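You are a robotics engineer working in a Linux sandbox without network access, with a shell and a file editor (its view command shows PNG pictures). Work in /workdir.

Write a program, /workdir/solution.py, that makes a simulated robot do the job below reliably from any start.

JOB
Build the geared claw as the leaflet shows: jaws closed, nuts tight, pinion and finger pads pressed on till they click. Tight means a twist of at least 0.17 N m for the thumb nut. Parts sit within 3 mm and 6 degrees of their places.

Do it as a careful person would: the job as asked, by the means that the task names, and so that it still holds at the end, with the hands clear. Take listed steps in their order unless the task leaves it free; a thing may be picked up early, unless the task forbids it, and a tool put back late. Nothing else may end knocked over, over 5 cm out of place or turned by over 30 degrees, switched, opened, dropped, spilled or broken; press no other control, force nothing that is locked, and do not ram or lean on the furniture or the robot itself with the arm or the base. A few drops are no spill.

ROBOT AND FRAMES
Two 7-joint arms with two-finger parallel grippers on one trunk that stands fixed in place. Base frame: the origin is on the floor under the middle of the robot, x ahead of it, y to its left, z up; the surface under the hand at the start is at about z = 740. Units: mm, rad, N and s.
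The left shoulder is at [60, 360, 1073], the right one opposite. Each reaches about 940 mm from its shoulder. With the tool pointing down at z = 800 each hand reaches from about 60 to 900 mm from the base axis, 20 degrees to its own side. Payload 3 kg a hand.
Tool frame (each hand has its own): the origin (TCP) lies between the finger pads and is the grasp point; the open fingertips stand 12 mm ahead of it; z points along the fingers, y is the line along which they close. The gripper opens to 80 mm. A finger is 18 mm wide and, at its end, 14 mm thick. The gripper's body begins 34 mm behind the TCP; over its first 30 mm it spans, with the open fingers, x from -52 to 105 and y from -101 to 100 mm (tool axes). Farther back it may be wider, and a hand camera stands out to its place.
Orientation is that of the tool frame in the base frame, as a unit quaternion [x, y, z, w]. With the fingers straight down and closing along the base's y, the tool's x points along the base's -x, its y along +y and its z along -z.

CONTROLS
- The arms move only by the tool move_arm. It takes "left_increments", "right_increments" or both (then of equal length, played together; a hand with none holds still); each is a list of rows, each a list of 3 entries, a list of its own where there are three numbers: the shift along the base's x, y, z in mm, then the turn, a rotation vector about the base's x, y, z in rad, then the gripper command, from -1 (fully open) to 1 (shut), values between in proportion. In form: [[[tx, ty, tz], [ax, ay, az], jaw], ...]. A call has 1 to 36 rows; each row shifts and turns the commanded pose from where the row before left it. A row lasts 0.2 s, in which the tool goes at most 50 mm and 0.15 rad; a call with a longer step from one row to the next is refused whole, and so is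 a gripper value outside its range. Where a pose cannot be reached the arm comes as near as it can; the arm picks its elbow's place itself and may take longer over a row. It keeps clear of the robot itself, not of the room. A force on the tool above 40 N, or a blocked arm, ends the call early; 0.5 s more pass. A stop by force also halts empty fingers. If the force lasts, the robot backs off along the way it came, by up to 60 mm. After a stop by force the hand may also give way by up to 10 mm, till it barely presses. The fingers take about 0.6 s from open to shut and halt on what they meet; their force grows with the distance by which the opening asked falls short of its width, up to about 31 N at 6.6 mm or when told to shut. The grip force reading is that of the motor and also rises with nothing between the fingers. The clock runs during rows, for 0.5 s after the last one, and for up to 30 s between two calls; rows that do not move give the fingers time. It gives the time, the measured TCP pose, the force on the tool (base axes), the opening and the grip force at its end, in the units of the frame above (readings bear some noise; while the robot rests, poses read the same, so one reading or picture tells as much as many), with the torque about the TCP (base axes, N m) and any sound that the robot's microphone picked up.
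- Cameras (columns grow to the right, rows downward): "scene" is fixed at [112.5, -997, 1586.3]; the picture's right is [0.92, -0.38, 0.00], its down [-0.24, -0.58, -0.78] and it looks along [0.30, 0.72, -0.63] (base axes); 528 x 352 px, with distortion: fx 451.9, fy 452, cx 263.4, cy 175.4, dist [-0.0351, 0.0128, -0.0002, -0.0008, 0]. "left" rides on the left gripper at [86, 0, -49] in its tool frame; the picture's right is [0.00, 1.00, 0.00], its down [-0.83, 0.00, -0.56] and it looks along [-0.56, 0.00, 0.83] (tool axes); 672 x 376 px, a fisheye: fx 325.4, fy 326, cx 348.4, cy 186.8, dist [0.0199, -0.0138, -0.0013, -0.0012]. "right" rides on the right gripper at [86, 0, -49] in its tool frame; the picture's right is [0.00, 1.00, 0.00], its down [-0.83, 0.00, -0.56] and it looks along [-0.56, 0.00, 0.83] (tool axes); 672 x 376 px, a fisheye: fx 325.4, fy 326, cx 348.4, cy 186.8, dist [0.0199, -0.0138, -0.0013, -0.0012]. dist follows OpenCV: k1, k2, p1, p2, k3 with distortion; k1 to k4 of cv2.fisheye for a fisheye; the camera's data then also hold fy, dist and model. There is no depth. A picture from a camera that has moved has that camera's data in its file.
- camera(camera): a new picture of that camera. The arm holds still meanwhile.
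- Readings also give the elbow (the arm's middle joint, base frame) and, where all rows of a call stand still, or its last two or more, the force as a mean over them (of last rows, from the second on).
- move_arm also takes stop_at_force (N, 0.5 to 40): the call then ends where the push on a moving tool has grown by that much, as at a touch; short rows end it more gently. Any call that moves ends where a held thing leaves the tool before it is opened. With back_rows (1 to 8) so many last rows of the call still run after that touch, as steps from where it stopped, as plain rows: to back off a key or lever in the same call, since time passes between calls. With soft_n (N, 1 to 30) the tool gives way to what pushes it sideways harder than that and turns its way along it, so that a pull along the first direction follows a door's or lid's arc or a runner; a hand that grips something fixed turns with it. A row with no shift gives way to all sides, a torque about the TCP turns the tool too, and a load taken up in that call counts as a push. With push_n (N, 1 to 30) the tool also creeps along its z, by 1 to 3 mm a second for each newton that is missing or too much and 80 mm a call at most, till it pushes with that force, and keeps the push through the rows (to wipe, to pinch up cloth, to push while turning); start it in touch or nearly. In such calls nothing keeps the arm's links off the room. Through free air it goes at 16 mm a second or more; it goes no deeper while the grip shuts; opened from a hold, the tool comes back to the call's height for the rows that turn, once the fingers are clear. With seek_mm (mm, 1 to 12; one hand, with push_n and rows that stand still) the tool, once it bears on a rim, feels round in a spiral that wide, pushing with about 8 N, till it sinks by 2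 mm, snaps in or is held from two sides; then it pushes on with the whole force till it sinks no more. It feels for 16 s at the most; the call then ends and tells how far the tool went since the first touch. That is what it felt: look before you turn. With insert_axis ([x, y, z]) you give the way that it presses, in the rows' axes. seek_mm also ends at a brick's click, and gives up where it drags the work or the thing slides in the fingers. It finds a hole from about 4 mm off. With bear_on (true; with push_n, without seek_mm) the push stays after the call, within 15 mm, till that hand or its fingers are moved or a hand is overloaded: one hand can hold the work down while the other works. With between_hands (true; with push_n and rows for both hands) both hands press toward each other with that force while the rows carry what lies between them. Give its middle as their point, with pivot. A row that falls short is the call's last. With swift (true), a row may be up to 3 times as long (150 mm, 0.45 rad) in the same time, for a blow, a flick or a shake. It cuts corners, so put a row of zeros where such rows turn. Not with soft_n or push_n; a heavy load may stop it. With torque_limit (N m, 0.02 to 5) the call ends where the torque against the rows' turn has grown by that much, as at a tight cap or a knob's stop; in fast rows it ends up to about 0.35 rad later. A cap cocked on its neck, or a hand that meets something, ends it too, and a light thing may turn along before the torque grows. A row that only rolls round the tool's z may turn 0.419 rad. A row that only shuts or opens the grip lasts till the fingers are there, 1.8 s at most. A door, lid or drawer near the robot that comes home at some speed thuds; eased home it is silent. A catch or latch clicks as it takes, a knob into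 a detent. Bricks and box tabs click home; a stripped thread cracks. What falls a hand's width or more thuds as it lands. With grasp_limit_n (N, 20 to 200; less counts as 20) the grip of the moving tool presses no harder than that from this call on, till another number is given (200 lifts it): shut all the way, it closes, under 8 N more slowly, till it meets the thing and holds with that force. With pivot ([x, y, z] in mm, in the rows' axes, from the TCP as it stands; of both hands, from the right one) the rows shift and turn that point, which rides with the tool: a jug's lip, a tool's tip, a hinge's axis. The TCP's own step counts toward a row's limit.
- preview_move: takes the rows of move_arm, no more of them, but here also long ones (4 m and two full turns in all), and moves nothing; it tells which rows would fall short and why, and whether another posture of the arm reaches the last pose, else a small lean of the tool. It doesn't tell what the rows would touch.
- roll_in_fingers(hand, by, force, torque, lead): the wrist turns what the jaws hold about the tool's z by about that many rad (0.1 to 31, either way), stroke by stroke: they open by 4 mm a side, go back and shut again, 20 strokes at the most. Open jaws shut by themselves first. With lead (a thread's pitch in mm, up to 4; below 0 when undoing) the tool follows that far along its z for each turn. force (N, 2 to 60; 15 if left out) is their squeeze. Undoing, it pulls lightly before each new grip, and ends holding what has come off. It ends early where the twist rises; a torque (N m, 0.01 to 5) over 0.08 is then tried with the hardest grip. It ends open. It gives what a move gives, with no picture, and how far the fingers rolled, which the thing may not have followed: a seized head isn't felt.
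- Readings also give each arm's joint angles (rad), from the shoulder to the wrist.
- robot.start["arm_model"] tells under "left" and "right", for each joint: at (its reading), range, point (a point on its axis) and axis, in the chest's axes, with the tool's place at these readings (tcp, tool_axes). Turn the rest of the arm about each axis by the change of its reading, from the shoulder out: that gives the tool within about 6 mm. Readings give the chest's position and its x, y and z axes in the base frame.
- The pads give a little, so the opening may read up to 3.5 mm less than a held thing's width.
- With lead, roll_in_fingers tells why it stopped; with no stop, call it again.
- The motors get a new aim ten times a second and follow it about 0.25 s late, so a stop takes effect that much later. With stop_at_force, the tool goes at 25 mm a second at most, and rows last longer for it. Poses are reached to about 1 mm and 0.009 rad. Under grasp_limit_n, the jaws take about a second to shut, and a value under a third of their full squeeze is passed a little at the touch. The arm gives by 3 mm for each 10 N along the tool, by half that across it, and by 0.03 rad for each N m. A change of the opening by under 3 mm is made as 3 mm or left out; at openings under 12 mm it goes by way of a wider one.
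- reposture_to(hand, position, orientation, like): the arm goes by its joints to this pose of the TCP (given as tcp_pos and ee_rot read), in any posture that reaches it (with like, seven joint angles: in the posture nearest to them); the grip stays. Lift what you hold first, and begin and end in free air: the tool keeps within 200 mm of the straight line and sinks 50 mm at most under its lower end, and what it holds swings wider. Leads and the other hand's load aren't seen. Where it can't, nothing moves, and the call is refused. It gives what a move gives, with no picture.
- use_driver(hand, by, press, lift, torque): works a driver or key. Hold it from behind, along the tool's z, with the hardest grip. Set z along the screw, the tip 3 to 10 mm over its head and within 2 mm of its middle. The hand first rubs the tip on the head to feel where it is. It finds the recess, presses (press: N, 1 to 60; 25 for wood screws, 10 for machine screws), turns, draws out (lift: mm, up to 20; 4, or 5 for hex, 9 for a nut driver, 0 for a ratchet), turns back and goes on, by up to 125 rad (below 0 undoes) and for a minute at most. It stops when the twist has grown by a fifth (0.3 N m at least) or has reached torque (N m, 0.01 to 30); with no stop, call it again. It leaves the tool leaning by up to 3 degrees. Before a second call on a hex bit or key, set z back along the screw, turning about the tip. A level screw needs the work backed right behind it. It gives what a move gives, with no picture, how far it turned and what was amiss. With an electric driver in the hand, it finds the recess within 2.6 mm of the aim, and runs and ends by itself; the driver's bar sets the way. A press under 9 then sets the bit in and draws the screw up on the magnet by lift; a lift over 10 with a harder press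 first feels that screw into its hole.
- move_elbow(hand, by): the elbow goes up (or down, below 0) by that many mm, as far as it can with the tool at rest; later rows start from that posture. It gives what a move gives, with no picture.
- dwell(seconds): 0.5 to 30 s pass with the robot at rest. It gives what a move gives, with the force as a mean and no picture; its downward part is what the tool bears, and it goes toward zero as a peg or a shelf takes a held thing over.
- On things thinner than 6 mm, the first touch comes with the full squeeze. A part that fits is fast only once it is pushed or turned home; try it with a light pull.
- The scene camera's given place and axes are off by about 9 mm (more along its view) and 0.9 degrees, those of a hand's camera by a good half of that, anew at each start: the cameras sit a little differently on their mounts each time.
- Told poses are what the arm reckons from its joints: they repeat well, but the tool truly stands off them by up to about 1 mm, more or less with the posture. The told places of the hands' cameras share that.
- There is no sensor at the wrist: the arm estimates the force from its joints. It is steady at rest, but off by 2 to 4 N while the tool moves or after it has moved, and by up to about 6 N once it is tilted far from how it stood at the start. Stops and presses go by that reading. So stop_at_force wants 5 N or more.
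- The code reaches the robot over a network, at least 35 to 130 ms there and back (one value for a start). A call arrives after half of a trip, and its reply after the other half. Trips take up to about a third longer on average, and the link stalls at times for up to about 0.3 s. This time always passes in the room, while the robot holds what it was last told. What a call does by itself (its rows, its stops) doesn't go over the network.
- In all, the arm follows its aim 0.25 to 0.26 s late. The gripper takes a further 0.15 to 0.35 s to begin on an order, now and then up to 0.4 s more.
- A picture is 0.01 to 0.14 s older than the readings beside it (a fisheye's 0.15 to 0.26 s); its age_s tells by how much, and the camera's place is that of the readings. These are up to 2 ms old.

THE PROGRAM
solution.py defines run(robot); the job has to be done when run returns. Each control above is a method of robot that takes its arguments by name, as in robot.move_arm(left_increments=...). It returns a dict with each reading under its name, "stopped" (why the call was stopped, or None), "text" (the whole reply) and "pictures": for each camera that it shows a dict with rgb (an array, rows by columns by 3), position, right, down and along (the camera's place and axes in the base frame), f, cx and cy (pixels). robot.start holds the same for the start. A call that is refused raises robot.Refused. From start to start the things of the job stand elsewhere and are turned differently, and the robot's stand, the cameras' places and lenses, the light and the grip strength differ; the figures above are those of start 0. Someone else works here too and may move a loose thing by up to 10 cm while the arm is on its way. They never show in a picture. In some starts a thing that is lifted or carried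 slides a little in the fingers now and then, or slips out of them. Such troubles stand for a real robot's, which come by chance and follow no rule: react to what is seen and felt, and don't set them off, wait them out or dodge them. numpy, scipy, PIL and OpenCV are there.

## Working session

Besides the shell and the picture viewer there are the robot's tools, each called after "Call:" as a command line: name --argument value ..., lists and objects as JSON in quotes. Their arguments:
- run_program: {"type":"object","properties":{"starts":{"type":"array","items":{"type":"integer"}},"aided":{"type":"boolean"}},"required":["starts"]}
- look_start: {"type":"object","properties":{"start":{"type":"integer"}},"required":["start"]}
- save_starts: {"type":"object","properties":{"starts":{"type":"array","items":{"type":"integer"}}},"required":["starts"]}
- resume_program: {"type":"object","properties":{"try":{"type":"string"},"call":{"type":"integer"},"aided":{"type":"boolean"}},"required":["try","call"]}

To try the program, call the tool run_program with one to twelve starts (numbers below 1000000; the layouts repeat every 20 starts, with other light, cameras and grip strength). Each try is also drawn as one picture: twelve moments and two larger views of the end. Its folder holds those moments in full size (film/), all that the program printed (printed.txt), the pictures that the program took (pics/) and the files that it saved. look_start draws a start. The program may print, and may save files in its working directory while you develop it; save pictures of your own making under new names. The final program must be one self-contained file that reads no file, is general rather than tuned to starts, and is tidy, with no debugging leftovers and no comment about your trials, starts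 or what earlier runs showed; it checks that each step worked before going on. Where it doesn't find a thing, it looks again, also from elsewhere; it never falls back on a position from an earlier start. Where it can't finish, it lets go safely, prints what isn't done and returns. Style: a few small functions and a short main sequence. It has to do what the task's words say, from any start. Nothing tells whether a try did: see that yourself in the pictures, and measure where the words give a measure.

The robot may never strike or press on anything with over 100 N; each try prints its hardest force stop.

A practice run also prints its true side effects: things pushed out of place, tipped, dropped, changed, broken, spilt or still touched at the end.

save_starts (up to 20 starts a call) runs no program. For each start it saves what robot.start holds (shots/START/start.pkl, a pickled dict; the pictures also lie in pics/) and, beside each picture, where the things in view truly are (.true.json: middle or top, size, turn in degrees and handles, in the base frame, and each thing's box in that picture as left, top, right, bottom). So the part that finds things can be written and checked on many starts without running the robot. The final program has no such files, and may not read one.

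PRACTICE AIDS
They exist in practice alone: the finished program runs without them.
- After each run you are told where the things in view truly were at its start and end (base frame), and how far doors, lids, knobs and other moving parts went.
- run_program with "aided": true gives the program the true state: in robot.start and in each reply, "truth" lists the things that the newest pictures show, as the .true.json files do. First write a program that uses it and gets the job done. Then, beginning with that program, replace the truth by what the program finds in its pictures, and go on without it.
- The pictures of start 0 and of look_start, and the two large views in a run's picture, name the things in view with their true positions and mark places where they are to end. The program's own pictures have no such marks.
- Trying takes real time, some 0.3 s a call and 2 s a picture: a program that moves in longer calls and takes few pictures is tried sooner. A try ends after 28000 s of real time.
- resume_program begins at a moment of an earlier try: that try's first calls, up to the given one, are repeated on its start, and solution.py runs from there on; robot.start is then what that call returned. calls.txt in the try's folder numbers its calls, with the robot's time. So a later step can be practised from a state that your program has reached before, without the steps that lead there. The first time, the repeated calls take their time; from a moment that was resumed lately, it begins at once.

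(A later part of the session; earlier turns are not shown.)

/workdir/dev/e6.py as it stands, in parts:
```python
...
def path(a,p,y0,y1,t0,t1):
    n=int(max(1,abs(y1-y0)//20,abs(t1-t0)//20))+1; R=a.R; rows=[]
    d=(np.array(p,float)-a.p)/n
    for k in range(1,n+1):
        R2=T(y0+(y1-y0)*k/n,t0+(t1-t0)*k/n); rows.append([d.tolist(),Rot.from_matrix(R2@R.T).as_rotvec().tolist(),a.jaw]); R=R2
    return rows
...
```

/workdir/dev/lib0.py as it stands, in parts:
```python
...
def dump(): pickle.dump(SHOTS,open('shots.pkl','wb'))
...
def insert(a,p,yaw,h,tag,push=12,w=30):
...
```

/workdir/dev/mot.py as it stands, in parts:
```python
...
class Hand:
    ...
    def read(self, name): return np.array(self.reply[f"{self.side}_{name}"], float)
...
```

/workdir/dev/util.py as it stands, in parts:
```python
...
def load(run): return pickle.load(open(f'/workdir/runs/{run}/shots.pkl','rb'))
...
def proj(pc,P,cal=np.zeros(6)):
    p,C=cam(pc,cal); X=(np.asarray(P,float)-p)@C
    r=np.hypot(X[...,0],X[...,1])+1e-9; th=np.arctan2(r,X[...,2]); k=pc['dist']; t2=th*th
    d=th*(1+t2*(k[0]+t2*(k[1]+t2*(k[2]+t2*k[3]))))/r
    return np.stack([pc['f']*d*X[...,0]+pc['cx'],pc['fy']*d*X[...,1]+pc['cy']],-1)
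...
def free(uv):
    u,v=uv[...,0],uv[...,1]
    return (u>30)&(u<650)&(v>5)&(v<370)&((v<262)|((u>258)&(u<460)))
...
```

View /workdir/v/a.png

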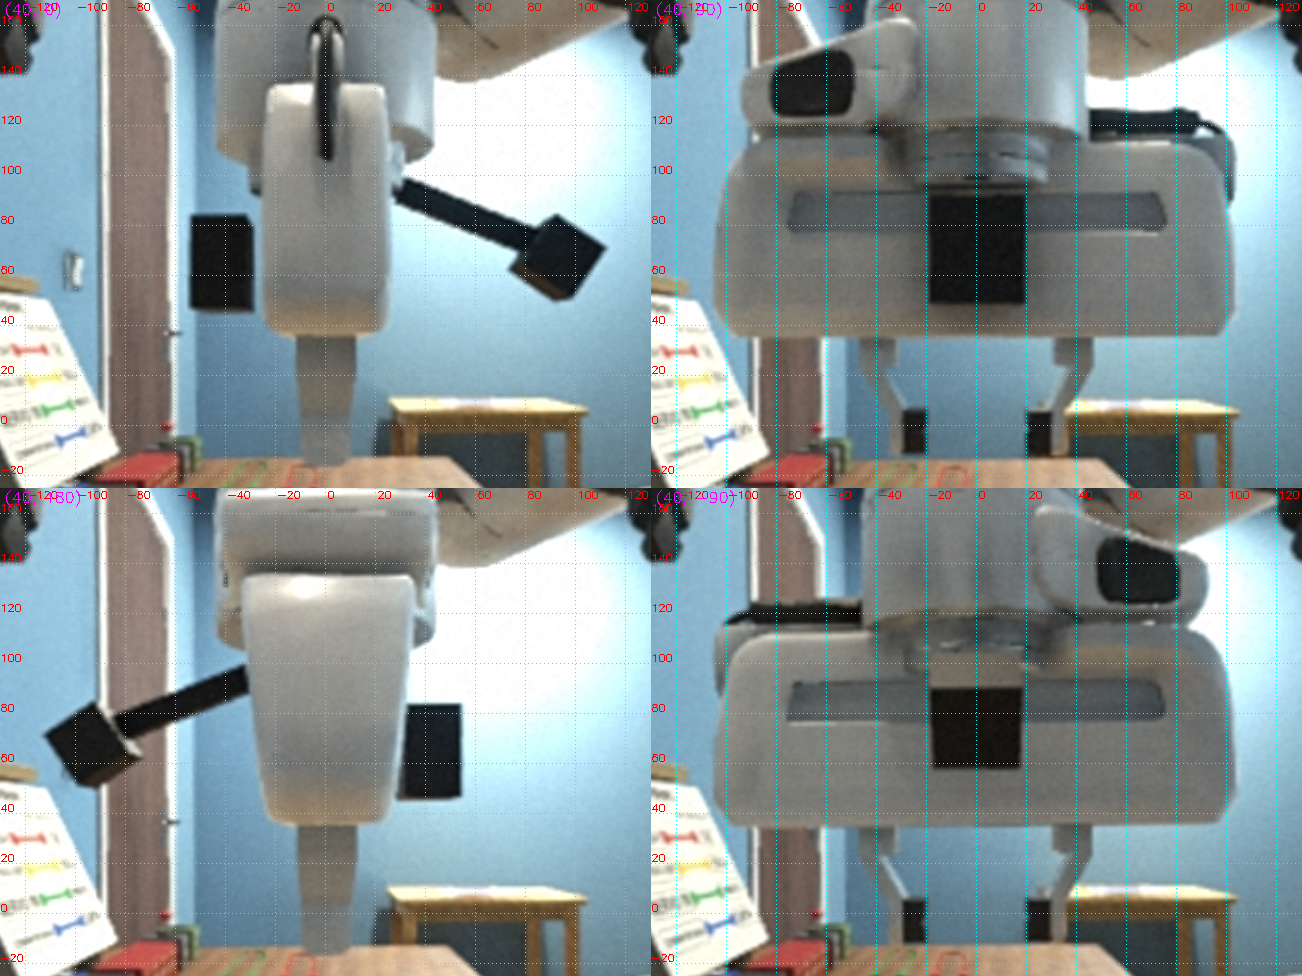

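```bash
cd /workdir; cat > /tmp/a.py <<'E'
import sys,glob; sys.path.insert(0,'dev')
from util import *
np.set_printoptions(precision=2,suppress=True,linewidth=200)
for r in ('009_start32','009_start23'):
  for s in load(r):
    if s['side']=='left' or r[-2:]=='32': print(r[-2:],s['side'][0],s['tag'][:6],s['tcp'].round(),round(s['yaw']),s['tilt'],s['q'])
E
python3 /tmp/a.py; python3 - <<'E'
import json,glob
for s in range(20):
    T={}
    for f in glob.glob(f'/workdir/shots/{s}/pics/*.true.json'):
        d=json.load(open(f)); d=d if isinstance(d,list) else d.get('things',d)
        for t in d: T[t['name']]=t
    B=T['claw base']['centre']
    print(s,[(n[:3],round(T[n]['centre'][0]-B[0]),round(T[n]['centre'][1]-B[1]),T[n]['yaw']) for n in ('white pinion','bridge plate','red jaw','green jaw') if n in T])
E
```

```text
32 r first [ 480.  -59. 1090.] 0 5 [ 0.14 -0.07  0.45  2.08  0.08  1.2   0.56]
32 r cal [486. -70. 909.] 0 0 [ 0.17  0.17  0.43  2.34 -0.11  0.65  0.67]
32 r cal [ 486. -103.  879.] 45 -15 [-0.05  0.17  0.56  2.57 -0.08  0.18 -0.23]
32 r cal [520. -91. 888.] 90 0 [-0.11  0.3   0.62  2.28 -0.29  0.64 -0.84]
32 r cal [521. -71. 890.] 135 10 [-0.07  0.33  0.65  2.24 -0.6   0.68 -1.32]
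32 r cal [488. -69. 895.] 180 28 [-0.02  0.19  0.56  2.45 -1.29  0.34 -1.42]
32 r survey [ 416. -130.  989.] 0 20 [ 0.01 -0.1   0.48  2.35  0.23  1.2   0.37]
32 r survey [ 416. -310.  989.] 0 20 [-0.21 -0.27  0.33  2.53  0.12  1.22  0.02]
32 r survey [ 496. -260.  970.] 0 0 [-0.17 -0.16  0.4   2.53  0.09  0.76  0.16]
32 r thumb  [ 309. -292.  853.] 0 0 [-0.72 -1.42  1.59  3.03  1.57  1.42 -0.61]
32 r thumb  [ 315. -302.  853.] 90 0 [-0.78 -1.41  1.59  3.02  1.57  1.41 -2.23]
32 r white  [368. -94. 853.] 0 0 [-0.77 -1.44  1.62  2.57  1.53  1.43 -0.2 ]
32 r white  [ 378. -104.  853.] 90 0 [-0.81 -1.4   1.62  2.57  1.52  1.41 -1.8 ]
32 r bridge [ 396. -289.  854.] 0 0 [-1.09 -1.43  1.61  2.77  1.55  1.42 -0.71]
32 r bridge [ 405. -300.  854.] 90 0 [-1.15 -1.42  1.61  2.75  1.55  1.41 -2.32]
32 r green  [ 538. -260.  853.] 0 0 [-1.48 -1.42  1.64  2.32  1.51  1.41 -0.66]
32 r green  [ 546. -269.  855.] 90 0 [-1.53 -1.38  1.65  2.29  1.47  1.39 -2.23]
32 r thumb  [ 585. -323.  853.] 0 0 [-1.72 -1.43  1.65  2.19  1.5   1.42 -0.76]
32 r thumb  [ 594. -333.  853.] 90 0 [-1.77 -1.39  1.67  2.16  1.47  1.4  -2.33]
32 l cal [485. -70. 909.] 0 0 [ 0.5   0.39  0.3   2.   -0.16  0.78  0.9 ]
32 l cal [487. -37. 879.] -45 -15 [ 0.34  0.35  0.38  2.28 -0.37  0.29  0.23]
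32 l cal [520. -49. 888.] -90 0 [ 0.18  0.52  0.58  1.96 -0.39  0.78 -0.59]
32 l cal [521. -68. 890.] -135 10 [ 0.22  0.57  0.62  1.87 -0.65  0.9  -1.15]
32 l cal [488. -70. 895.] -180 28 [ 0.26  0.42  0.57  2.13 -1.18  0.59 -1.4 ]
32 l survey [472. -56. 917.] 0 20 [-0.24  1.16  1.48  1.96 -1.52  1.68 -0.73]
23 l cal [634. -20. 909.] 0 0 [ 0.38  0.62  0.25  1.62 -0.18  0.93  0.69]
23 l cal [636.  13. 880.] -45 -15 [ 0.14  0.57  0.41  1.93 -0.3   0.45 -0.07]
23 l cal [670.   1. 888.] -90 0 [ 0.13  0.77  0.52  1.51 -0.43  0.98 -0.8 ]
23 l cal [671. -19. 890.] -135 10 [ 0.17  0.8   0.56  1.48 -0.67  1.02 -1.41]
23 l cal [638. -20. 895.] -180 28 [ 0.12  0.61  0.51  1.86 -1.13  0.56 -1.71]
23 l survey [567.  40. 989.] 0 20 [0.24 0.43 0.32 1.68 0.05 1.35 0.53]
23 l survey [565. 220. 989.] 0 20 [0.04 0.22 0.21 1.97 0.04 1.3  0.24]
23 l survey [647. 169. 970.] 0 0 [ 0.12  0.32  0.21  1.92 -0.09  0.91  0.37]
23 l nylon  [448.  -9. 854.] 0 0 [ 0.44  0.34  0.3   2.28 -0.19  0.55  0.89]
23 l nylon  [457.   1. 853.] -90 0 [ 0.11  0.4   0.6   2.26 -0.4   0.59 -0.55]
23 l nylon  [544. 320. 853.] 0 0 [-0.15  0.22  0.22  2.44 -0.11  0.48  0.16]
23 l nylon  [555. 329. 854.] -90 0 [-0.4   0.26  0.43  2.41 -0.23  0.5  -1.35]
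23 l finger [650.  95. 854.] 0 0 [ 0.24  0.59  0.2   1.83 -0.16  0.74  0.53]
23 l finger [660. 105. 854.] -90 0 [-0.02  0.65  0.47  1.8  -0.4   0.78 -0.93]
23 l red ja [686. 170. 854.] 0 0 [ 0.13  0.61  0.18  1.8  -0.15  0.74  0.39]
23 l red ja [696. 180. 854.] -90 0 [-0.13  0.68  0.46  1.76 -0.39  0.8  -1.06]
23 l finger [687. 100. 854.] 0 0 [ 0.25  0.67  0.17  1.69 -0.14  0.8   0.48]
23 l finger [696. 111. 854.] -90 0 [-0.02  0.74  0.47  1.65 -0.41  0.85 -0.95]
23 l micro  [756.  11. 850.] 0 -10 [ 0.41  0.92  0.1   1.28 -0.21  0.79  0.59]
23 l micro  [762.  29. 851.] -40 -10 [ 0.22  0.92  0.3   1.32 -0.26  0.76 -0.15]
0 [('whi', 70, -110, -90.0), ('bri', -115, -220, -90.0), ('red', 26, 190, -90.0), ('gre', 26, -190, -90.0)]
1 [('whi', -126, 32, 36.0), ('bri', -115, -220, -90.0), ('red', 26, 190, -90.0), ('gre', 26, -190, -90.0)]
2 [('whi', -145, -100, -21.0), ('bri', -115, -220, -90.0), ('red', 26, 190, -90.0), ('gre', 26, -190, -90.0)]
3 [('whi', 70, -110, -90.0), ('bri', -115, -220, -90.0), ('red', 26, 190, -90.0), ('gre', 26, -190, -90.0)]
4 [('whi', -136, 33, -147.0), ('bri', -115, -220, -90.0), ('red', 26, 190, -90.0), ('gre', 26, -190, -90.0)]
5 [('whi', 29, -101, 128.0), ('bri', -115, -220, -90.0), ('red', 26, 190, -90.0), ('gre', 26, -190, -90.0)]
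6 [('whi', -136, -63, 153.0), ('bri', -115, -220, -90.0), ('red', 26, 190, -90.0), ('gre', 26, -190, -90.0)]
7 [('whi', 70, -110, -90.0), ('bri', -115, -220, -90.0), ('red', 26, 190, -90.0), ('gre', 26, -190, -90.0)]
8 [('whi', 70, -110, -90.0), ('bri', -115, -220, -90.0), ('red', 26, 190, -90.0), ('gre', 26, -190, -90.0)]
9 [('whi', -145, -36, 158.0), ('bri', -115, -220, -90.0), ('red', 26, 190, -90.0), ('gre', 26, -190, -90.0)]
10 [('whi', -144, -39, 89.0), ('bri', -115, -220, -90.0), ('red', 26, 190, -90.0), ('gre', 26, -190, -90.0)]
11 [('whi', 70, -110, -90.0), ('bri', -115, -220, -90.0), ('red', 26, 190, -90.0), ('gre', 26, -190, -90.0)]
12 [('whi', -142, -24, 101.0), ('bri', -115, -220, -90.0), ('red', 26, 190, -90.0), ('gre', 26, -190, -90.0)]
13 [('whi', -32, -92, 174.0), ('bri', -115, -220, -90.0), ('red', 26, 190, -90.0), ('gre', 26, -190, -90.0)]
14 [('whi', 41, -95, -98.0), ('bri', -115, -220, -90.0), ('red', 26, 190, -90.0), ('gre', 26, -190, -90.0)]
15 [('whi', 70, -110, -90.0), ('bri', -115, -220, -90.0), ('red', 26, 190, -90.0), ('gre', 26, -190, -90.0)]
16 [('whi', 70, -110, -90.0), ('bri', -115, -220, -90.0), ('red', 26, 190, -90.0), ('gre', 26, -190, -90.0)]
17 [('whi', 70, -110, -90.0), ('bri', -115, -220, -90.0), ('red', 26, 190, -90.0), ('gre', 26, -190, -90.0)]
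18 [('whi', 70, -110, -90.0), ('bri', -115, -220, -90.0), ('red', 26, 190, -90.0), ('gre', 26, -190, -90.0)]
19 [('whi', 27, -91, -89.0), ('bri', -115, -220, -90.0), ('red', 26, 190, -90.0), ('gre', 26, -190, -90.0)]
```

```bash
cd /workdir; cat > /tmp/a.py <<'E'
import sys,glob; sys.path.insert(0,'dev')
from util import *
np.set_printoptions(precision=2,suppress=True,linewidth=200)
def samp(s,P):
    uv=proj(s,np.array(P,float)).astype(np.float32).reshape(1,-1,2); ok=free(uv[0])
    return cv2.remap(s['rgb'],uv[...,0],uv[...,1],cv2.INTER_LINEAR)[0][ok].astype(float)
for r in sorted(glob.glob('runs/009_*')):
    S=load(r[5:]); B=np.array([t for t in S[0]['truth'] if t['name']=='claw base'][0]['centre'],float)
    for side in ('right','left'):
        V=[s for s in S if s['side']==side and s['tag']=='cal']
        if not V: continue
        g=lambda xs,ys,z:[(B[0]+x,B[1]+y,z) for x in xs for y in ys]
        out=[]
        for P in (g([-66],range(-40,41,10),788),g(range(-40,0,10),range(-40,41,10),778),g(range(-100,100,20),(-150,-130,-110,110,130,150),754),g(range(-100,100,20),(-400,-350,350),740)):
            out.append(np.median(np.vstack([samp(s,P) for s in V]),0).round().astype(int))
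        print(r[-2:],side[0],*out, [np.median(samp(s,g(range(-100,100,20),(-150,-130,-110,110,130,150),754))[:,1]) for s in V])
E
python3 /tmp/a.py
```

```text
22 r [162 159 148] [127  92  52] [131 109  78] [61 43 30] [np.float64(114.5), np.float64(99.5), np.float64(97.0), np.float64(110.0), np.float64(117.5)]
22 l [158 158 151] [120  88  54] [152 125  91] [112  76  54] [np.float64(128.0), np.float64(128.0), np.float64(132.0), np.float64(121.5), np.float64(118.5)]
23 r [146 163 165] [127 102  62] [140 125  90] [78 61 44] [np.float64(140.0), np.float64(122.0), np.float64(125.0), np.float64(108.5), np.float64(119.5)]
23 l [194 187 175] [177 127  76] [196 160 111] [127  83  53] [np.float64(162.0), np.float64(168.0), np.float64(189.5), np.float64(152.0), np.float64(138.5)]
24 r [164 165 152] [158 118  67] [174 147 100] [102  72  48] [np.float64(154.0), np.float64(142.0), np.float64(143.0), np.float64(136.5), np.float64(157.5)]
24 l [171 169 155] [156 116  68] [177 150 104] [115  80  52] [np.float64(138.0), np.float64(163.5), np.float64(178.5), np.float64(139.0), np.float64(143.0)]
25 r [127 129 116] [137 102  56] [159 136  91] [105  74  44] [np.float64(145.0), np.float64(134.5), np.float64(117.0), np.float64(119.0), np.float64(153.0)]
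25 l [165 168 153] [171 130  76] [194 168 115] [125  86  53] [np.float64(158.0), np.float64(186.5), np.float64(179.0), np.float64(167.5), np.float64(167.0)]
28 r [181 181 168] [189 147  86] [209 182 129] [128  92  60] [np.float64(186.0), np.float64(194.0), np.float64(161.0), np.float64(173.5), np.float64(187.0)]
28 l [145 142 131] [156 117  71] [197 169 121] [130  88  56] [np.float64(150.0), np.float64(187.5), np.float64(186.0), np.float64(164.5), np.float64(167.0)]
29 r [173 175 163] [180 142  78] [192 168 118] [118  85  54] [np.float64(190.0), np.float64(183.0), np.float64(140.0), np.float64(131.0), np.float64(168.0)]
29 l [165 179 178] [166 134  85] [187 171 126] [113  84  58] [np.float64(187.0), np.float64(201.0), np.float64(192.5), np.float64(141.0), np.float64(145.5)]
30 r [166 165 153] [144 106  57] [156 128  85] [92 65 40] [np.float64(128.5), np.float64(129.5), np.float64(125.0), np.float64(120.0), np.float64(141.0)]
30 l [142 146 139] [135 102  59] [174 146  98] [109  73  48] [np.float64(138.5), np.float64(150.5), np.float64(154.0), np.float64(127.5), np.float64(146.5)]
31 r [151 146 134] [169 125  71] [182 153 105] [116  80  50] [np.float64(144.0), np.float64(160.0), np.float64(133.5), np.float64(158.0), np.float64(163.5)]
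31 l [178 177 162] [210 164  98] [233 203 142] [165 112  70] [np.float64(206.5), np.float64(201.0), np.float64(219.5), np.float64(199.0), np.float64(195.0)]
32 r [216 216 203] [211 162  93] [216 184 128] [158 111  76] [np.float64(184.0), np.float64(181.0), np.float64(153.0), np.float64(194.0), np.float64(205.0)]
32 l [184 181 159] [198 146  82] [236 197 130] [156 111  69] [np.float64(170.0), np.float64(197.0), np.float64(219.0), np.float64(211.0), np.float64(199.5)]
34 r [202 195 182] [216 155  88] [247 202 139] [180 121  76] [np.float64(215.0), np.float64(189.0), np.float64(190.0), np.float64(194.0), np.float64(232.5)]
34 l [200 194 179] [188 138  80] [232 192 132] [139  95  61] [np.float64(183.0), np.float64(202.0), np.float64(206.0), np.float64(186.0), np.float64(186.0)]
38 r [158 165 157] [173 136  82] [178 160 118] [134 100  69] [np.float64(171.5), np.float64(153.5), np.float64(147.0), np.float64(161.5), np.float64(175.5)]
38 l [152 162 158] [186 154  98] [205 192 146] [132  99  66] [np.float64(181.5), np.float64(208.5), np.float64(240.0), np.float64(173.0), np.float64(198.0)]
39 r [181 169 147] [180 130  68] [189 153 100] [113  76  46] [np.float64(160.5), np.float64(154.5), np.float64(137.0), np.float64(151.0), np.float64(163.5)]
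39 l [173 175 158] [168 127  72] [211 184 127] [151 106  66] [np.float64(171.0), np.float64(197.5), np.float64(211.0), np.float64(189.0), np.float64(170.0)]
```

```bash
mkdir -p /workdir/src; cd /workdir/src; cat > s1_shapes.py <<'E'
"""Builds the geared claw: finds each part with the hand cameras, fits it, and checks that it sits.

Lengths are in mm and angles in degrees; poses are 4 x 4 matrices. A part's own frame has its
origin under its bore (or middle), z up, and the base's axes once the part is mounted.
"""
from itertools import product

import cv2
import numpy as np
from scipy.optimize import least_squares
from scipy.spatial.transform import Rotation

UP = np.array([0.0, 0.0, 1.0])


class Trouble(Exception):
    """A step did not work out."""


# ---------------------------------------------------------------- geometry

def turn(axes, *degrees):
    return Rotation.from_euler(axes, degrees if len(axes) > 1 else degrees[0], degrees=True).as_matrix()


def pose(position=(0, 0, 0), axes=np.eye(3)):
    matrix = np.eye(4)
    matrix[:3, :3], matrix[:3, 3] = axes, position
    return matrix


def apply(matrix, points):
    return np.asarray(points, float) @ matrix[:3, :3].T + matrix[:3, 3]


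def inverse(matrix):
    return pose(-matrix[:3, 3] @ matrix[:3, :3], matrix[:3, :3].T)


def nudge(change):
    """The pose of a shift (first three numbers) and a rotation vector (last three)."""
    return pose(change[:3], Rotation.from_rotvec(np.radians(change[3:])).as_matrix())


def wrap(angle, period=360.0):
    return (angle + period / 2) % period - period / 2


def heading(vector):
    return np.degrees(np.arctan2(vector[1], vector[0]))


def lean(matrix):
    return np.degrees(np.arccos(np.clip(matrix[2, 2], -1, 1)))


def grid(*axes):
    return np.array(list(product(*axes)), float)


def ring(radius, x=0.0, y=0.0):
    angles = np.linspace(0, 2 * np.pi, max(12, int(2.2 * radius)), endpoint=False)
    return np.stack([x + radius * np.cos(angles), y + radius * np.sin(angles)], 1)


def box(x0, x1, y0, y1):
    return np.array([[x0, y0], [x1, y0], [x1, y1], [x0, y1]], float)


def rounded(x, y, radius):
    corners = np.vstack([ring(radius, a, b) for a, b in grid((radius - x, x - radius), (radius - y, y - radius))])
    return cv2.convexHull(corners.astype(np.float32))[:, 0].astype(float)


def bar(start, end, first_width, last_width):
    start, end = np.array(start, float), np.array(end, float)
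    side = np.array([start[1] - end[1], end[0] - start[0]]) / np.linalg.norm(end - start) / 2
    return np.array([start - side * first_width, end - side * last_width,
                     end + side * last_width, start + side * first_width])


def gear(root, tip, angles):
    spokes = [turn("z", angle)[:2, 0] for angle in angles]
    return [(ring(root), 0, 10)] + [(bar(way * (root - 1), way * tip, 5.3, 2.2), 0, 10) for way in spokes]


def prism_edges(outline, low, high, spacing):
    """Rows of point, direction and the normals of the two faces that meet there."""
    rows = []
    sides = np.c_[np.roll(outline, -1, 0) - outline, np.zeros(len(outline))]
    lengths = np.linalg.norm(sides, axis=1)
    normals = np.cross(sides, UP) / lengths[:, None]
    for k, corner in enumerate(outline):
        count = max(1, round(lengths[k] / spacing))
        for share, (z, face) in product((np.arange(count) + 0.5) / count, ((low, -UP), (high, UP))):
            rows.append([np.r_[corner, z] + share * sides[k], sides[k] / lengths[k], normals[k], face])
        for z in np.arange(low + spacing / 2, high - spacing / 3, spacing):
            rows.append([np.r_[corner, z], UP, normals[k], normals[k - 1]])
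    return np.array(rows), normals


class Shape:
    """A union of upright convex prisms (outline, bottom, top), with the rims of its holes."""

    def __init__(self, prisms, holes=(), spacing=2.5):
        self.prisms = prisms
        self.walls = np.zeros((len(prisms), 2 + max(len(prism[0]) for prism in prisms), 4)) + [0, 0, 0, -1]
        edges = []
        for walls, (outline, low, high) in zip(self.walls, prisms):
            rows, normals = prism_edges(outline, low, high, spacing)
            walls[:len(outline)] = np.c_[normals, -(normals[:, :2] * outline).sum(1)]
            walls[-2:] = [[0, 0, 1, -high], [0, 0, -1, low]]
            edges.append(rows)
        edges = np.vstack(edges)
        self.skin = edges[:, 0]
        self.middle = (self.skin.min(0) + self.skin.max(0)) / 2
        self.radius = np.linalg.norm(self.skin - self.middle, axis=1).max()
        upright = edges[:, 1, 2:] > 0.5
        outside = edges[:, 0] + 0.2 * edges[:, 2] + np.where(upright, 0.2, -0.2) * edges[:, 3]
        edges = [edges[~self.contains(outside)]]
        for outline, z, face in holes:
            rows = prism_edges(outline, z, z, min(spacing, 2.0))[0][::2]
            rows[:, 2:] = face * UP
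            edges.append(rows)
        self.edges = np.vstack(edges)
        self.rim = np.arange(len(self.edges)) >= len(edges[0])

    def contains(self, points):
        return (self.walls @ np.c_[points, np.ones(len(points))].T < 0).all(1).any(0)

    def hides(self, points, eye):
        """Which points this shape hides from the eye; all in its own frame."""
        rays = eye - points
        rays /= np.linalg.norm(rays, axis=1)[:, None]
        gaps = self.walls @ np.c_[points, np.ones(len(points))].T
        rates = self.walls[..., :3] @ rays.T + 1e-9
        enter = np.where(rates < 0, -gaps / rates, 0).max(1)
        leave = np.where(rates > 0, -gaps / rates, np.inf).min(1)
        return (leave > enter + 0.5).any(0)

    def seen_from(self, eye):
        """The edge samples that show from the eye, and which of them lie on an outline."""
        facing = np.einsum("nfk,nk->nf", self.edges[:, 2:], eye - self.edges[:, 0]) > 0
        outline = facing[:, 0] != facing[:, 1]
        sharp = self.rim | ((self.edges[:, 2] * self.edges[:, 3]).sum(1) < 0.75)
        shown = np.flatnonzero(outline | (facing.all(1) & sharp))
        shown = shown[~self.hides(self.edges[shown, 0], eye)]
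        return self.edges[shown], outline[shown]


def bore(radius, low, high, x=0.0, y=0.0):
    return [(ring(radius, x, y), low, -1), (ring(radius, x, y), high, 1)]


def jaw_shape(side, first_tooth):
    elbow, tip = (-48, side * 9.85), (PIN_X, -side * PIN_Y)
    limbs = [bar((0, 0), elbow, 16, 16), bar(elbow, tip, 16, 16), ring(8, *elbow), ring(8, *tip)]
    prisms = gear(20.6, 27, first_tooth + 22.5 * np.arange(11)) + [(limb, 0, 10) for limb in limbs]
    return Shape(prisms + [(ring(2.5, *tip), 10, 19)], bore(4.2, 0, 10), 3.5)


def gripper_prisms(opening):
    """The hand in its tool frame: fingers first, then body, back box, camera and wrist."""
    slices = ((9, 0, 14.5, -6, 12), (10, 0, 19, -14, -6), (11, 5, 26, -34, -14))
    fingers = [(box(-x, x, *sorted(side * (opening / 2 + y) for y in (inner, outer))), back, front)
               for side in (1, -1) for x, inner, outer, back, front in slices]
    return fingers + [(box(-25, 25, -101, 101), -100, -34), (box(-52, -25, -19, 19), -82, -44),
                      (box(72, 98, -16, 16), -85, -48), (box(25, 108, -16, 16), -98, -62),
                      (rounded(66, 100, 30), -170, -100), (ring(62), -270, -170)]


# ---------------------------------------------------------------- the kit

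BOLT_X, BOLT_Y, BOLT_TOP = 19.0, 24.0, 39.0       # from the middle of the base plate's top face
PIN_X, PIN_Y = -85.5, 14.8                        # from a jaw's bore
BOARD_Z, TABLE_Z = -24.0, -38.0                   # from the base plate's top face

BASE = Shape([(rounded(81, 55, 6), -6, 0), (box(-75.5, -57.5, -50, 50), 0, 10)]
             + [(ring(radius, BOLT_X, y), low, high) for y in (BOLT_Y, -BOLT_Y)
                for radius, low, high in ((4, 0, 20), (3, 20, BOLT_TOP))],
             [(box(54.4, 67.5, 7.1, 30.8), 0, 1)], 4.0)
BOARD = Shape([(box(-190, 130, -310, 310), TABLE_Z, BOARD_Z), (box(-90, 81, -63, 63), BOARD_Z, -8)], spacing=40)
LEAFLET = Shape([(box(0, 3, -215, 215), 0, 300)], spacing=10)
SERVO = Shape([(box(-6, 6, -11.3, 11.3), 0, 22.7), (box(-6, 6, -16, 16), 15.9, 18.4),
               (ring(5.75, 0, 5.3), 22.7, 26.7), (ring(2.75, 0, 5.3), 26.7, 32)])
SPACER = Shape([(ring(11), 0, 10)], bore(4.3, 0, 10))
NUT = Shape([(ring(5.75), 0, 5), (ring(12.3), 5, 13)], bore(3, 0, 13))
PAD = Shape([(ring(8.5), 0, 15)], bore(2.5, 0, 15)[:1])
PINION = Shape(gear(14.8, 21, range(15, 360, 30)) + [(ring(7), 10, 20)], bore(2.8, 0, 20)[:1])
BRIDGE = Shape([(rounded(12, 40, 5), 0, 6)], bore(3.3, 0, 6, 0, BOLT_Y) + bore(3.3, 0, 6, 0, -BOLT_Y))
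RED_JAW, GREEN_JAW = jaw_shape(1, -135), jaw_shape(-1, -101.25)
E
cat > s2_vision.py <<'E'


# ---------------------------------------------------------------- seeing

MOUNT = pose([86, 0, -49], turn("zy", 90, -34.12))    # a hand camera in its tool frame
BOARD_COLOUR = np.array([180.0, 153.0, 107.0])
COLOURS = {                                           # ranges of hue, saturation and value
    "white": ((-999, 999), (-9, 0.2), (95, 999)),
    "black": ((-999, 999), (-9, 0.45), (-99, 55)),
    "blue": ((-150, -110), (0.45, 9), (30, 999)),
    "red": ((-20, 11), (0.45, 9), (50, 999)),
    "green": ((95, 175), (0.25, 9), (35, 999)),
    "brass": ((33, 70), (0.66, 9), (45, 999)),
    "orange": ((26, 36.5), (0.48, 0.72), (85, 999)),
}


class Lens:
    """What is learnt about one hand camera: how it sits on its mount, and its white balance."""

    def __init__(self):
        self.skew, self.gain = np.eye(4), np.ones(3)


class View:
    """One fisheye picture of a hand camera."""

    def __init__(self, picture, tcp, opening, lens):
        self.rgb, self.lens = picture["rgb"].astype(np.float32), lens
        self.focal = np.array([picture["f"], picture["fy"]])
        self.centre = np.array([picture["cx"], picture["cy"]])
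        self.warp = [*picture["dist"][3::-1], 1.0]
        axes = Rotation.from_matrix(np.array([picture[way] for way in ("right", "down", "along")]).T)
        self.tool = pose(tcp, axes.as_matrix() @ MOUNT[:3, :3].T)
        self.free = self.clear_of_fingers(opening)
        self.ridges = self.edge_field()

    @property
    def camera(self):
        return self.tool @ MOUNT @ self.lens.skew

    @property
    def eye(self):
        return self.camera[:3, 3]

    def project(self, points, skew=np.eye(4)):
        local = apply(inverse(self.camera @ skew), points)
        radius = np.hypot(local[..., 0], local[..., 1]) + 1e-9
        angle = np.arctan2(radius, local[..., 2])
        bent = angle * np.polyval(self.warp, np.minimum(angle, 1.3) ** 2)
        return self.centre + self.focal * local[..., :2] * (bent / radius)[..., None]

    def onto(self, pixels, z):
        """Where the rays through these pixels meet the level plane at height z."""
        flat = (np.asarray(pixels, float) - self.centre) / self.focal
        bent = angle = np.linalg.norm(flat, axis=-1, keepdims=True) + 1e-9
        for _ in range(5):
            angle = bent / np.polyval(self.warp, angle ** 2)
        rays = np.concatenate([flat * np.sin(angle) / bent, np.cos(angle)], -1) @ self.camera[:3, :3].T
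        return self.eye + rays * (z - self.eye[2]) / np.minimum(rays[..., 2:], -0.01)

    def clear_of_fingers(self, opening):
        free = np.zeros(self.rgb.shape[:2], np.uint8)
        cv2.circle(free, tuple(int(c) for c in self.centre), 315, 1, -1)
        free[:4] = free[-4:] = free[:, -4:] = 0
        for outline, back, front in gripper_prisms(opening + 1)[:6]:
            corners = np.vstack([np.c_[outline, [z] * 4] for z in (back, front)])
            hull = cv2.convexHull(self.project(apply(self.tool, corners)).astype(np.int32))
            cv2.fillConvexPoly(free, hull, 0)
        return cv2.erode(free, np.ones((5, 5), np.uint8)).astype(np.float32)

    def edge_field(self):
        """Per pixel the doubled angle of the edge there, as a vector of length up to one."""
        smooth = cv2.GaussianBlur(np.sqrt(self.rgb + 10) * 22, None, 0.8)
        dx, dy = (cv2.Sobel(smooth, -1, k, 1 - k, scale=1 / 8) for k in (1, 0))
        xx, yy, xy = (dx * dx).sum(2), (dy * dy).sum(2), (dx * dy).sum(2)
        return np.dstack([xx - yy, 2 * xy]) * (self.free / (xx + yy + 60))[..., None]

    def colour(self, name):
        """Per pixel, from 0 to 1, how much it has this colour."""
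        hsv = cv2.cvtColor(cv2.GaussianBlur(self.rgb, None, 0.7) * self.lens.gain.astype(np.float32),
                           cv2.COLOR_RGB2HSV)
        hsv[..., 0] = wrap(hsv[..., 0])
        low, high = np.array(COLOURS[name], np.float32).T
        inside = np.minimum(hsv - low, high - hsv) / np.float32([4, 0.1, 20])
        return np.clip(inside.min(2) + 0.5, 0, 1) * self.free

    def sample(self, image, pixels):
        pixels = np.asarray(pixels, np.float32)
        flat = np.atleast_3d(pixels.reshape(-1, *pixels.shape[-2:]))
        values = cv2.remap(image, flat[..., 0], flat[..., 1], cv2.INTER_LINEAR)
        return values.reshape(pixels.shape[:-1] + image.shape[2:])

    def shows(self, points):
        return self.sample(self.free, self.project(np.atleast_2d(points))) > 0.99

    def trace(self, shape, where, others=()):
        """A shape's edges as they would show: own points, pixels, outward normals, outline flags."""
        edges, outline = shape.seen_from(apply(inverse(where), self.eye))
        points = apply(where, edges[:, 0])
        shown = self.shows(points)
        for other, at in others:
            shown &= ~other.hides(apply(inverse(at), points), apply(inverse(at), self.eye))
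        edges, pixels = edges[shown], self.project(points[shown])
        along, out = (self.project(apply(where, edges[:, 0] + 0.2 * way)) - pixels
                      for way in (edges[:, 1], edges[:, 2] + edges[:, 3]))
        normals = along[:, ::-1] * [1, -1] / (np.linalg.norm(along, axis=1)[:, None] + 1e-9)
        normals *= np.where((normals * out).sum(1) < 0, -1, 1)[:, None]
        return edges[:, 0], pixels, normals, outline[shown]

    def nearest_edges(self, pixels, normals, reach):
        """How far along each normal the picture's edge lies, and whether there is one."""
        steps = np.arange(-reach - 1, reach + 1.01, 0.25)
        lines = pixels[:, None] + steps[:, None] * normals[:, None]
        profile = sum(self.sample(self.rgb, lines + k * normals[:, None, ::-1] * [1, -1]) for k in (-1, 0, 1)) / 3
        slope, steps = np.linalg.norm(profile[:, 6:] - profile[:, :-6], axis=2), steps[4:-4]
        before, here, after = slope[:, :-2], slope[:, 1:-1], slope[:, 2:]
        peaks = np.where((here >= before) & (here >= after), here, 0)
        best = np.arange(len(pixels)), np.argmax(peaks ** 0.7 * np.exp(-(steps / reach) ** 2), 1)
        bend = np.minimum(before[best] - 2 * here[best] + after[best], -1e-6)
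        return steps[best[1]] + 0.125 * (before[best] - after[best]) / bend, peaks[best] > 10


def doubled(normals):
    return np.c_[normals[:, 0] ** 2 - normals[:, 1] ** 2, 2 * normals[:, 0] * normals[:, 1]]


def support(shape, where, views, others=()):
    """How well the pictures bear out each edge sample of a shape at this pose, from -1 to 1."""
    scores = [np.zeros(0)]
    for view in views:
        _, pixels, normals, _ = view.trace(shape, where, others)
        if len(pixels):
            scores.append((view.sample(view.ridges, pixels) * doubled(normals)).sum(1))
    return np.concatenate(scores)


def fit(shape, where, views, slack, others=(), axes=np.eye(3), reaches=(3, 2, 1.5), lens_slack=(0,) * 6):
    """Moves a pose until the shape's edges lie on the pictures' edges.

    slack is how far the pose may be off along and about the axes; with lens_slack the camera's
    seat on its mount is corrected as well.
    """
    slack = np.r_[slack, lens_slack].astype(float)
    loose, pivot = slack > 0, pose(apply(where, shape.middle), axes)

    def changed(values):
        change = np.zeros(12)
        change[loose] = values * slack[loose]
        return pivot @ nudge(change[:6]) @ inverse(pivot) @ where, nudge(change[6:])

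    def misses(values):
        moved, skew = changed(values)
        return np.concatenate([((view.project(apply(moved, points), skew) - pixels) * normals).sum(1)
                               for view, points, pixels, normals in pairs] + [values])

    values, lens, seat = np.zeros(loose.sum()), views[0].lens, views[0].lens.skew
    for reach in reaches:
        pairs = []
        for view in views:
            points, pixels, normals, _ = view.trace(shape, changed(values)[0], others)
            if len(points):
                offsets, found = view.nearest_edges(pixels, normals, reach)
                pairs.append((view, points[found], (pixels + offsets[:, None] * normals)[found], normals[found]))
        lens.skew = seat
        values = least_squares(misses, values, loss="cauchy", f_scale=reach / 4, max_nfev=8).x
        lens.skew = seat @ changed(values)[1]
    return changed(values)[0]


def search(shape, colour, guesses, views, shifts, others=()):
    """Slides each guessed pose over the shifts; gives (score, pose) for each, the best first."""
    scores = np.zeros((len(guesses), len(shifts)))
    middle = apply(guesses[0], shape.middle)
    for view in views:
        field = cv2.GaussianBlur(np.dstack([view.ridges, view.colour(colour)]), None, 1.0)
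        moves = view.project(middle + shifts) - view.project(middle)
        margin = int(np.abs(moves).max()) + 2
        for score, guess in zip(scores, guesses):
            _, pixels, normals, outline = view.trace(shape, guess, others)
            if len(pixels):
                score += view.sample(correlate(field, pixels, normals, outline, margin), moves + margin)
    best = [(score.max(), pose(shifts[score.argmax()]) @ guess) for score, guess in zip(scores, guesses)]
    return sorted(best, key=lambda entry: -entry[0])


def correlate(field, pixels, normals, outline, margin):
    """The match of traced edges, and of the colour step across the outline, for each pixel shift."""
    corner = np.floor(pixels.min(0)) - 4
    size = (np.ceil(pixels.max(0)) + 5 - corner).astype(int)
    stencil = np.zeros((size[1], size[0], 3), np.float32)
    columns, rows = np.round(pixels - corner).astype(int).T
    np.add.at(stencil[..., :2], (rows, columns), doubled(normals))
    for side in (1, -1):
        columns, rows = np.round(pixels - corner + 2.5 * side * normals)[outline].astype(int).T
        np.add.at(stencil[..., 2], (rows, columns), -0.5 * side)
    window = cv2.warpAffine(field, np.c_[np.eye(2), margin - corner], tuple(size + 2 * margin))
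    return cv2.matchTemplate(window, stencil, cv2.TM_CCORR) - 0.15 * len(pixels)
E
cat > ../dev/off.py <<'E'
import sys,glob,time,pickle; sys.path.insert(0,'/workdir/dev')
from util import load, grid as sheet
for f in sorted(glob.glob('/workdir/src/s[0-9]*.py')): exec(compile(open(f).read(),f,'exec'))
np.set_printoptions(precision=2,suppress=True,linewidth=200)
def draw(view,items,z=3,box=None,at=None):
    im=cv2.resize(view.rgb.astype(np.uint8),None,fx=z,fy=z,interpolation=cv2.INTER_CUBIC)
    for shape,T in items:
        _,uv,n,o=view.trace(shape,T)
        for u in (uv+.5)*z-.5: cv2.circle(im,(int(u[0]*16),int(u[1]*16)),14,(0,255,255),-1,cv2.LINE_AA,4)
    if box:
        c=(view.project(apply(items[0][1],items[0][0].middle) if at is None else at)+.5)*z; im=cv2.getRectSubPix(im,box,(float(int(c[0])),float(int(c[1]))))
    return im
E
cat > /tmp/a.py <<'E'
exec(open('/workdir/dev/off.py').read())
out={}
for r in sorted(glob.glob('runs/009_*')):
    S=load(r[5:]); B=np.array([t for t in S[0]['truth'] if t['name']=='claw base'][0]['centre'],float); B[2]=778
    for side in ('right','left'):
        L=Lens(); V=[View(s,s['tcp'],s['w'],L) for s in S if s['side']==side and s['tag']=='cal']
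        if not V: continue
        t=time.time()
        T=fit(BASE,pose(B),V,(9,9,5,0,0,3),reaches=(16,12,8,5,3,2,1.5),lens_slack=(8,8,8,1.5,1.5,1.5))
        print(r[-2:],side[0],T[:3,3]-B,round(heading(T[:,0]),2),L.skew[:3,3],np.degrees(Rotation.from_matrix(L.skew[:3,:3]).as_rotvec()),support(BASE,T,V).mean().round(2),round(time.time()-t,2))
        out[r[5:],side]=(L.skew,T)
pickle.dump(out,open('dev/cals.pkl','wb'))
V=[View(s,s['tcp'],s['w'],L) for s in S if s['side']==side and s['tag']=='cal']
ims=[draw(v,[(BASE,T)],2,(760,640)) for v in V[1:4]]; ims.append(cv2.resize((V[2].rgb*(0.5+0.5*V[2].free[...,None])).astype(np.uint8),(760,640)))
sheet(ims,2,'v/a.png')
E
cd /workdir; python3 /tmp/a.py
```

```text
22 r [ 0.2  -0.11 -0.26] 0.43 [-3.06 -0.8  -3.39] [-0.17  0.36 -0.33] 0.72 0.46
22 l [ 0.26 -0.15 -0.34] -0.06 [ 4.38 -3.11 -8.22] [-0.33  0.37  0.26] 0.67 0.54
23 r [ 1.14 -0.28 -0.76] 0.59 [-0.16 -2.08 -3.15] [-0.23  0.15 -0.48] 0.71 0.44
23 l [ 0.3   0.1  -0.02] 0.23 [1.34 1.22 7.13] [0.13 0.25 0.15] 0.73 0.44
24 r [ 0.12 -0.14 -0.71] 0.41 [-2.44 -2.31 -3.62] [-0.12  0.02 -0.4 ] 0.74 0.43
24 l [ 0.37 -0.42  0.06] -0.23 [ 2.42  3.04 -2.05] [ 0.01  0.38 -0.15] 0.7 0.44
25 r [ 0.55  0.35 -1.28] 0.69 [ 3.47  1.69 -0.3 ] [ 0.5   0.75 -0.44] 0.68 0.49
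25 l [ 1.22  0.65 -1.24] -1.45 [ 1.56 -3.85 -8.29] [ 0.4  -0.75  0.35] 0.71 0.5
28 r [ 0.22  0.31 -0.55] 0.37 [-1.47  2.85 -2.25] [-0.29  0.75 -0.81] 0.75 0.45
28 l [ 0.25  0.18 -0.73] -0.48 [-1.56 -4.08  1.41] [-0.25  0.03  0.08] 0.71 0.44
29 r [ 0.23  0.2  -0.34] 0.15 [-0.6  -1.74  2.  ] [-0.19 -0.22 -0.06] 0.73 0.45
29 l [ 1.01  1.22 -0.28] 0.31 [ 2.64  1.03 -4.45] [ 0.01  0.16 -0.13] 0.7 0.47
30 r [ 0.69 -0.53  0.03] 0.64 [ -4.54   1.8  -12.73] [ 0.19  1.18 -0.29] 0.71 0.45
30 l [ 1.03 -0.63  0.21] -0.6 [ 1.87 -2.3  -6.85] [-0.18 -0.55  0.45] 0.71 0.46
31 r [ 0.21  0.63 -0.96] 1.0 [2.01 3.57 4.73] [ 0.15  0.62 -0.8 ] 0.69 0.45
31 l [ 0.96 -0.23  1.04] 0.06 [-1.83 -0.88  5.35] [-0.13  0.1  -0.12] 0.71 0.47
32 r [ 0.65  0.21 -0.16] 0.03 [-4.35 -4.24  2.25] [-0.34  0.46 -0.16] 0.72 0.48
32 l [0.29 0.03 0.63] -0.62 [ 7.04 -0.82 -2.54] [0.21 0.23 0.97] 0.69 0.48
34 r [ 0.35 -0.28 -0.52] 0.25 [-5.67 -7.97  3.14] [0.06 0.8  0.09] 0.72 0.46
34 l [0.78 0.67 0.35] -0.11 [ 3.06 -0.82 -3.67] [0.22 0.04 0.62] 0.68 0.45
38 r [ 0.24 -0.13 -1.16] 0.49 [-4.06  0.83  7.96] [-0.06  0.29 -0.43] 0.73 0.45
38 l [ 0.76  0.28 -0.5 ] -0.48 [ 0.35 -1.24 -1.28] [-0.24 -0.12 -0.03] 0.73 0.44
39 r [0.53 0.44 0.23] -0.08 [-1.62  6.68 -6.1 ] [0.07 0.29 0.02] 0.72 0.46
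39 l [-0.06  1.06 -0.  ] 0.46 [ 0.06 -7.92 -1.4 ] [ 0.1   0.94 -0.  ] 0.72 0.47
```

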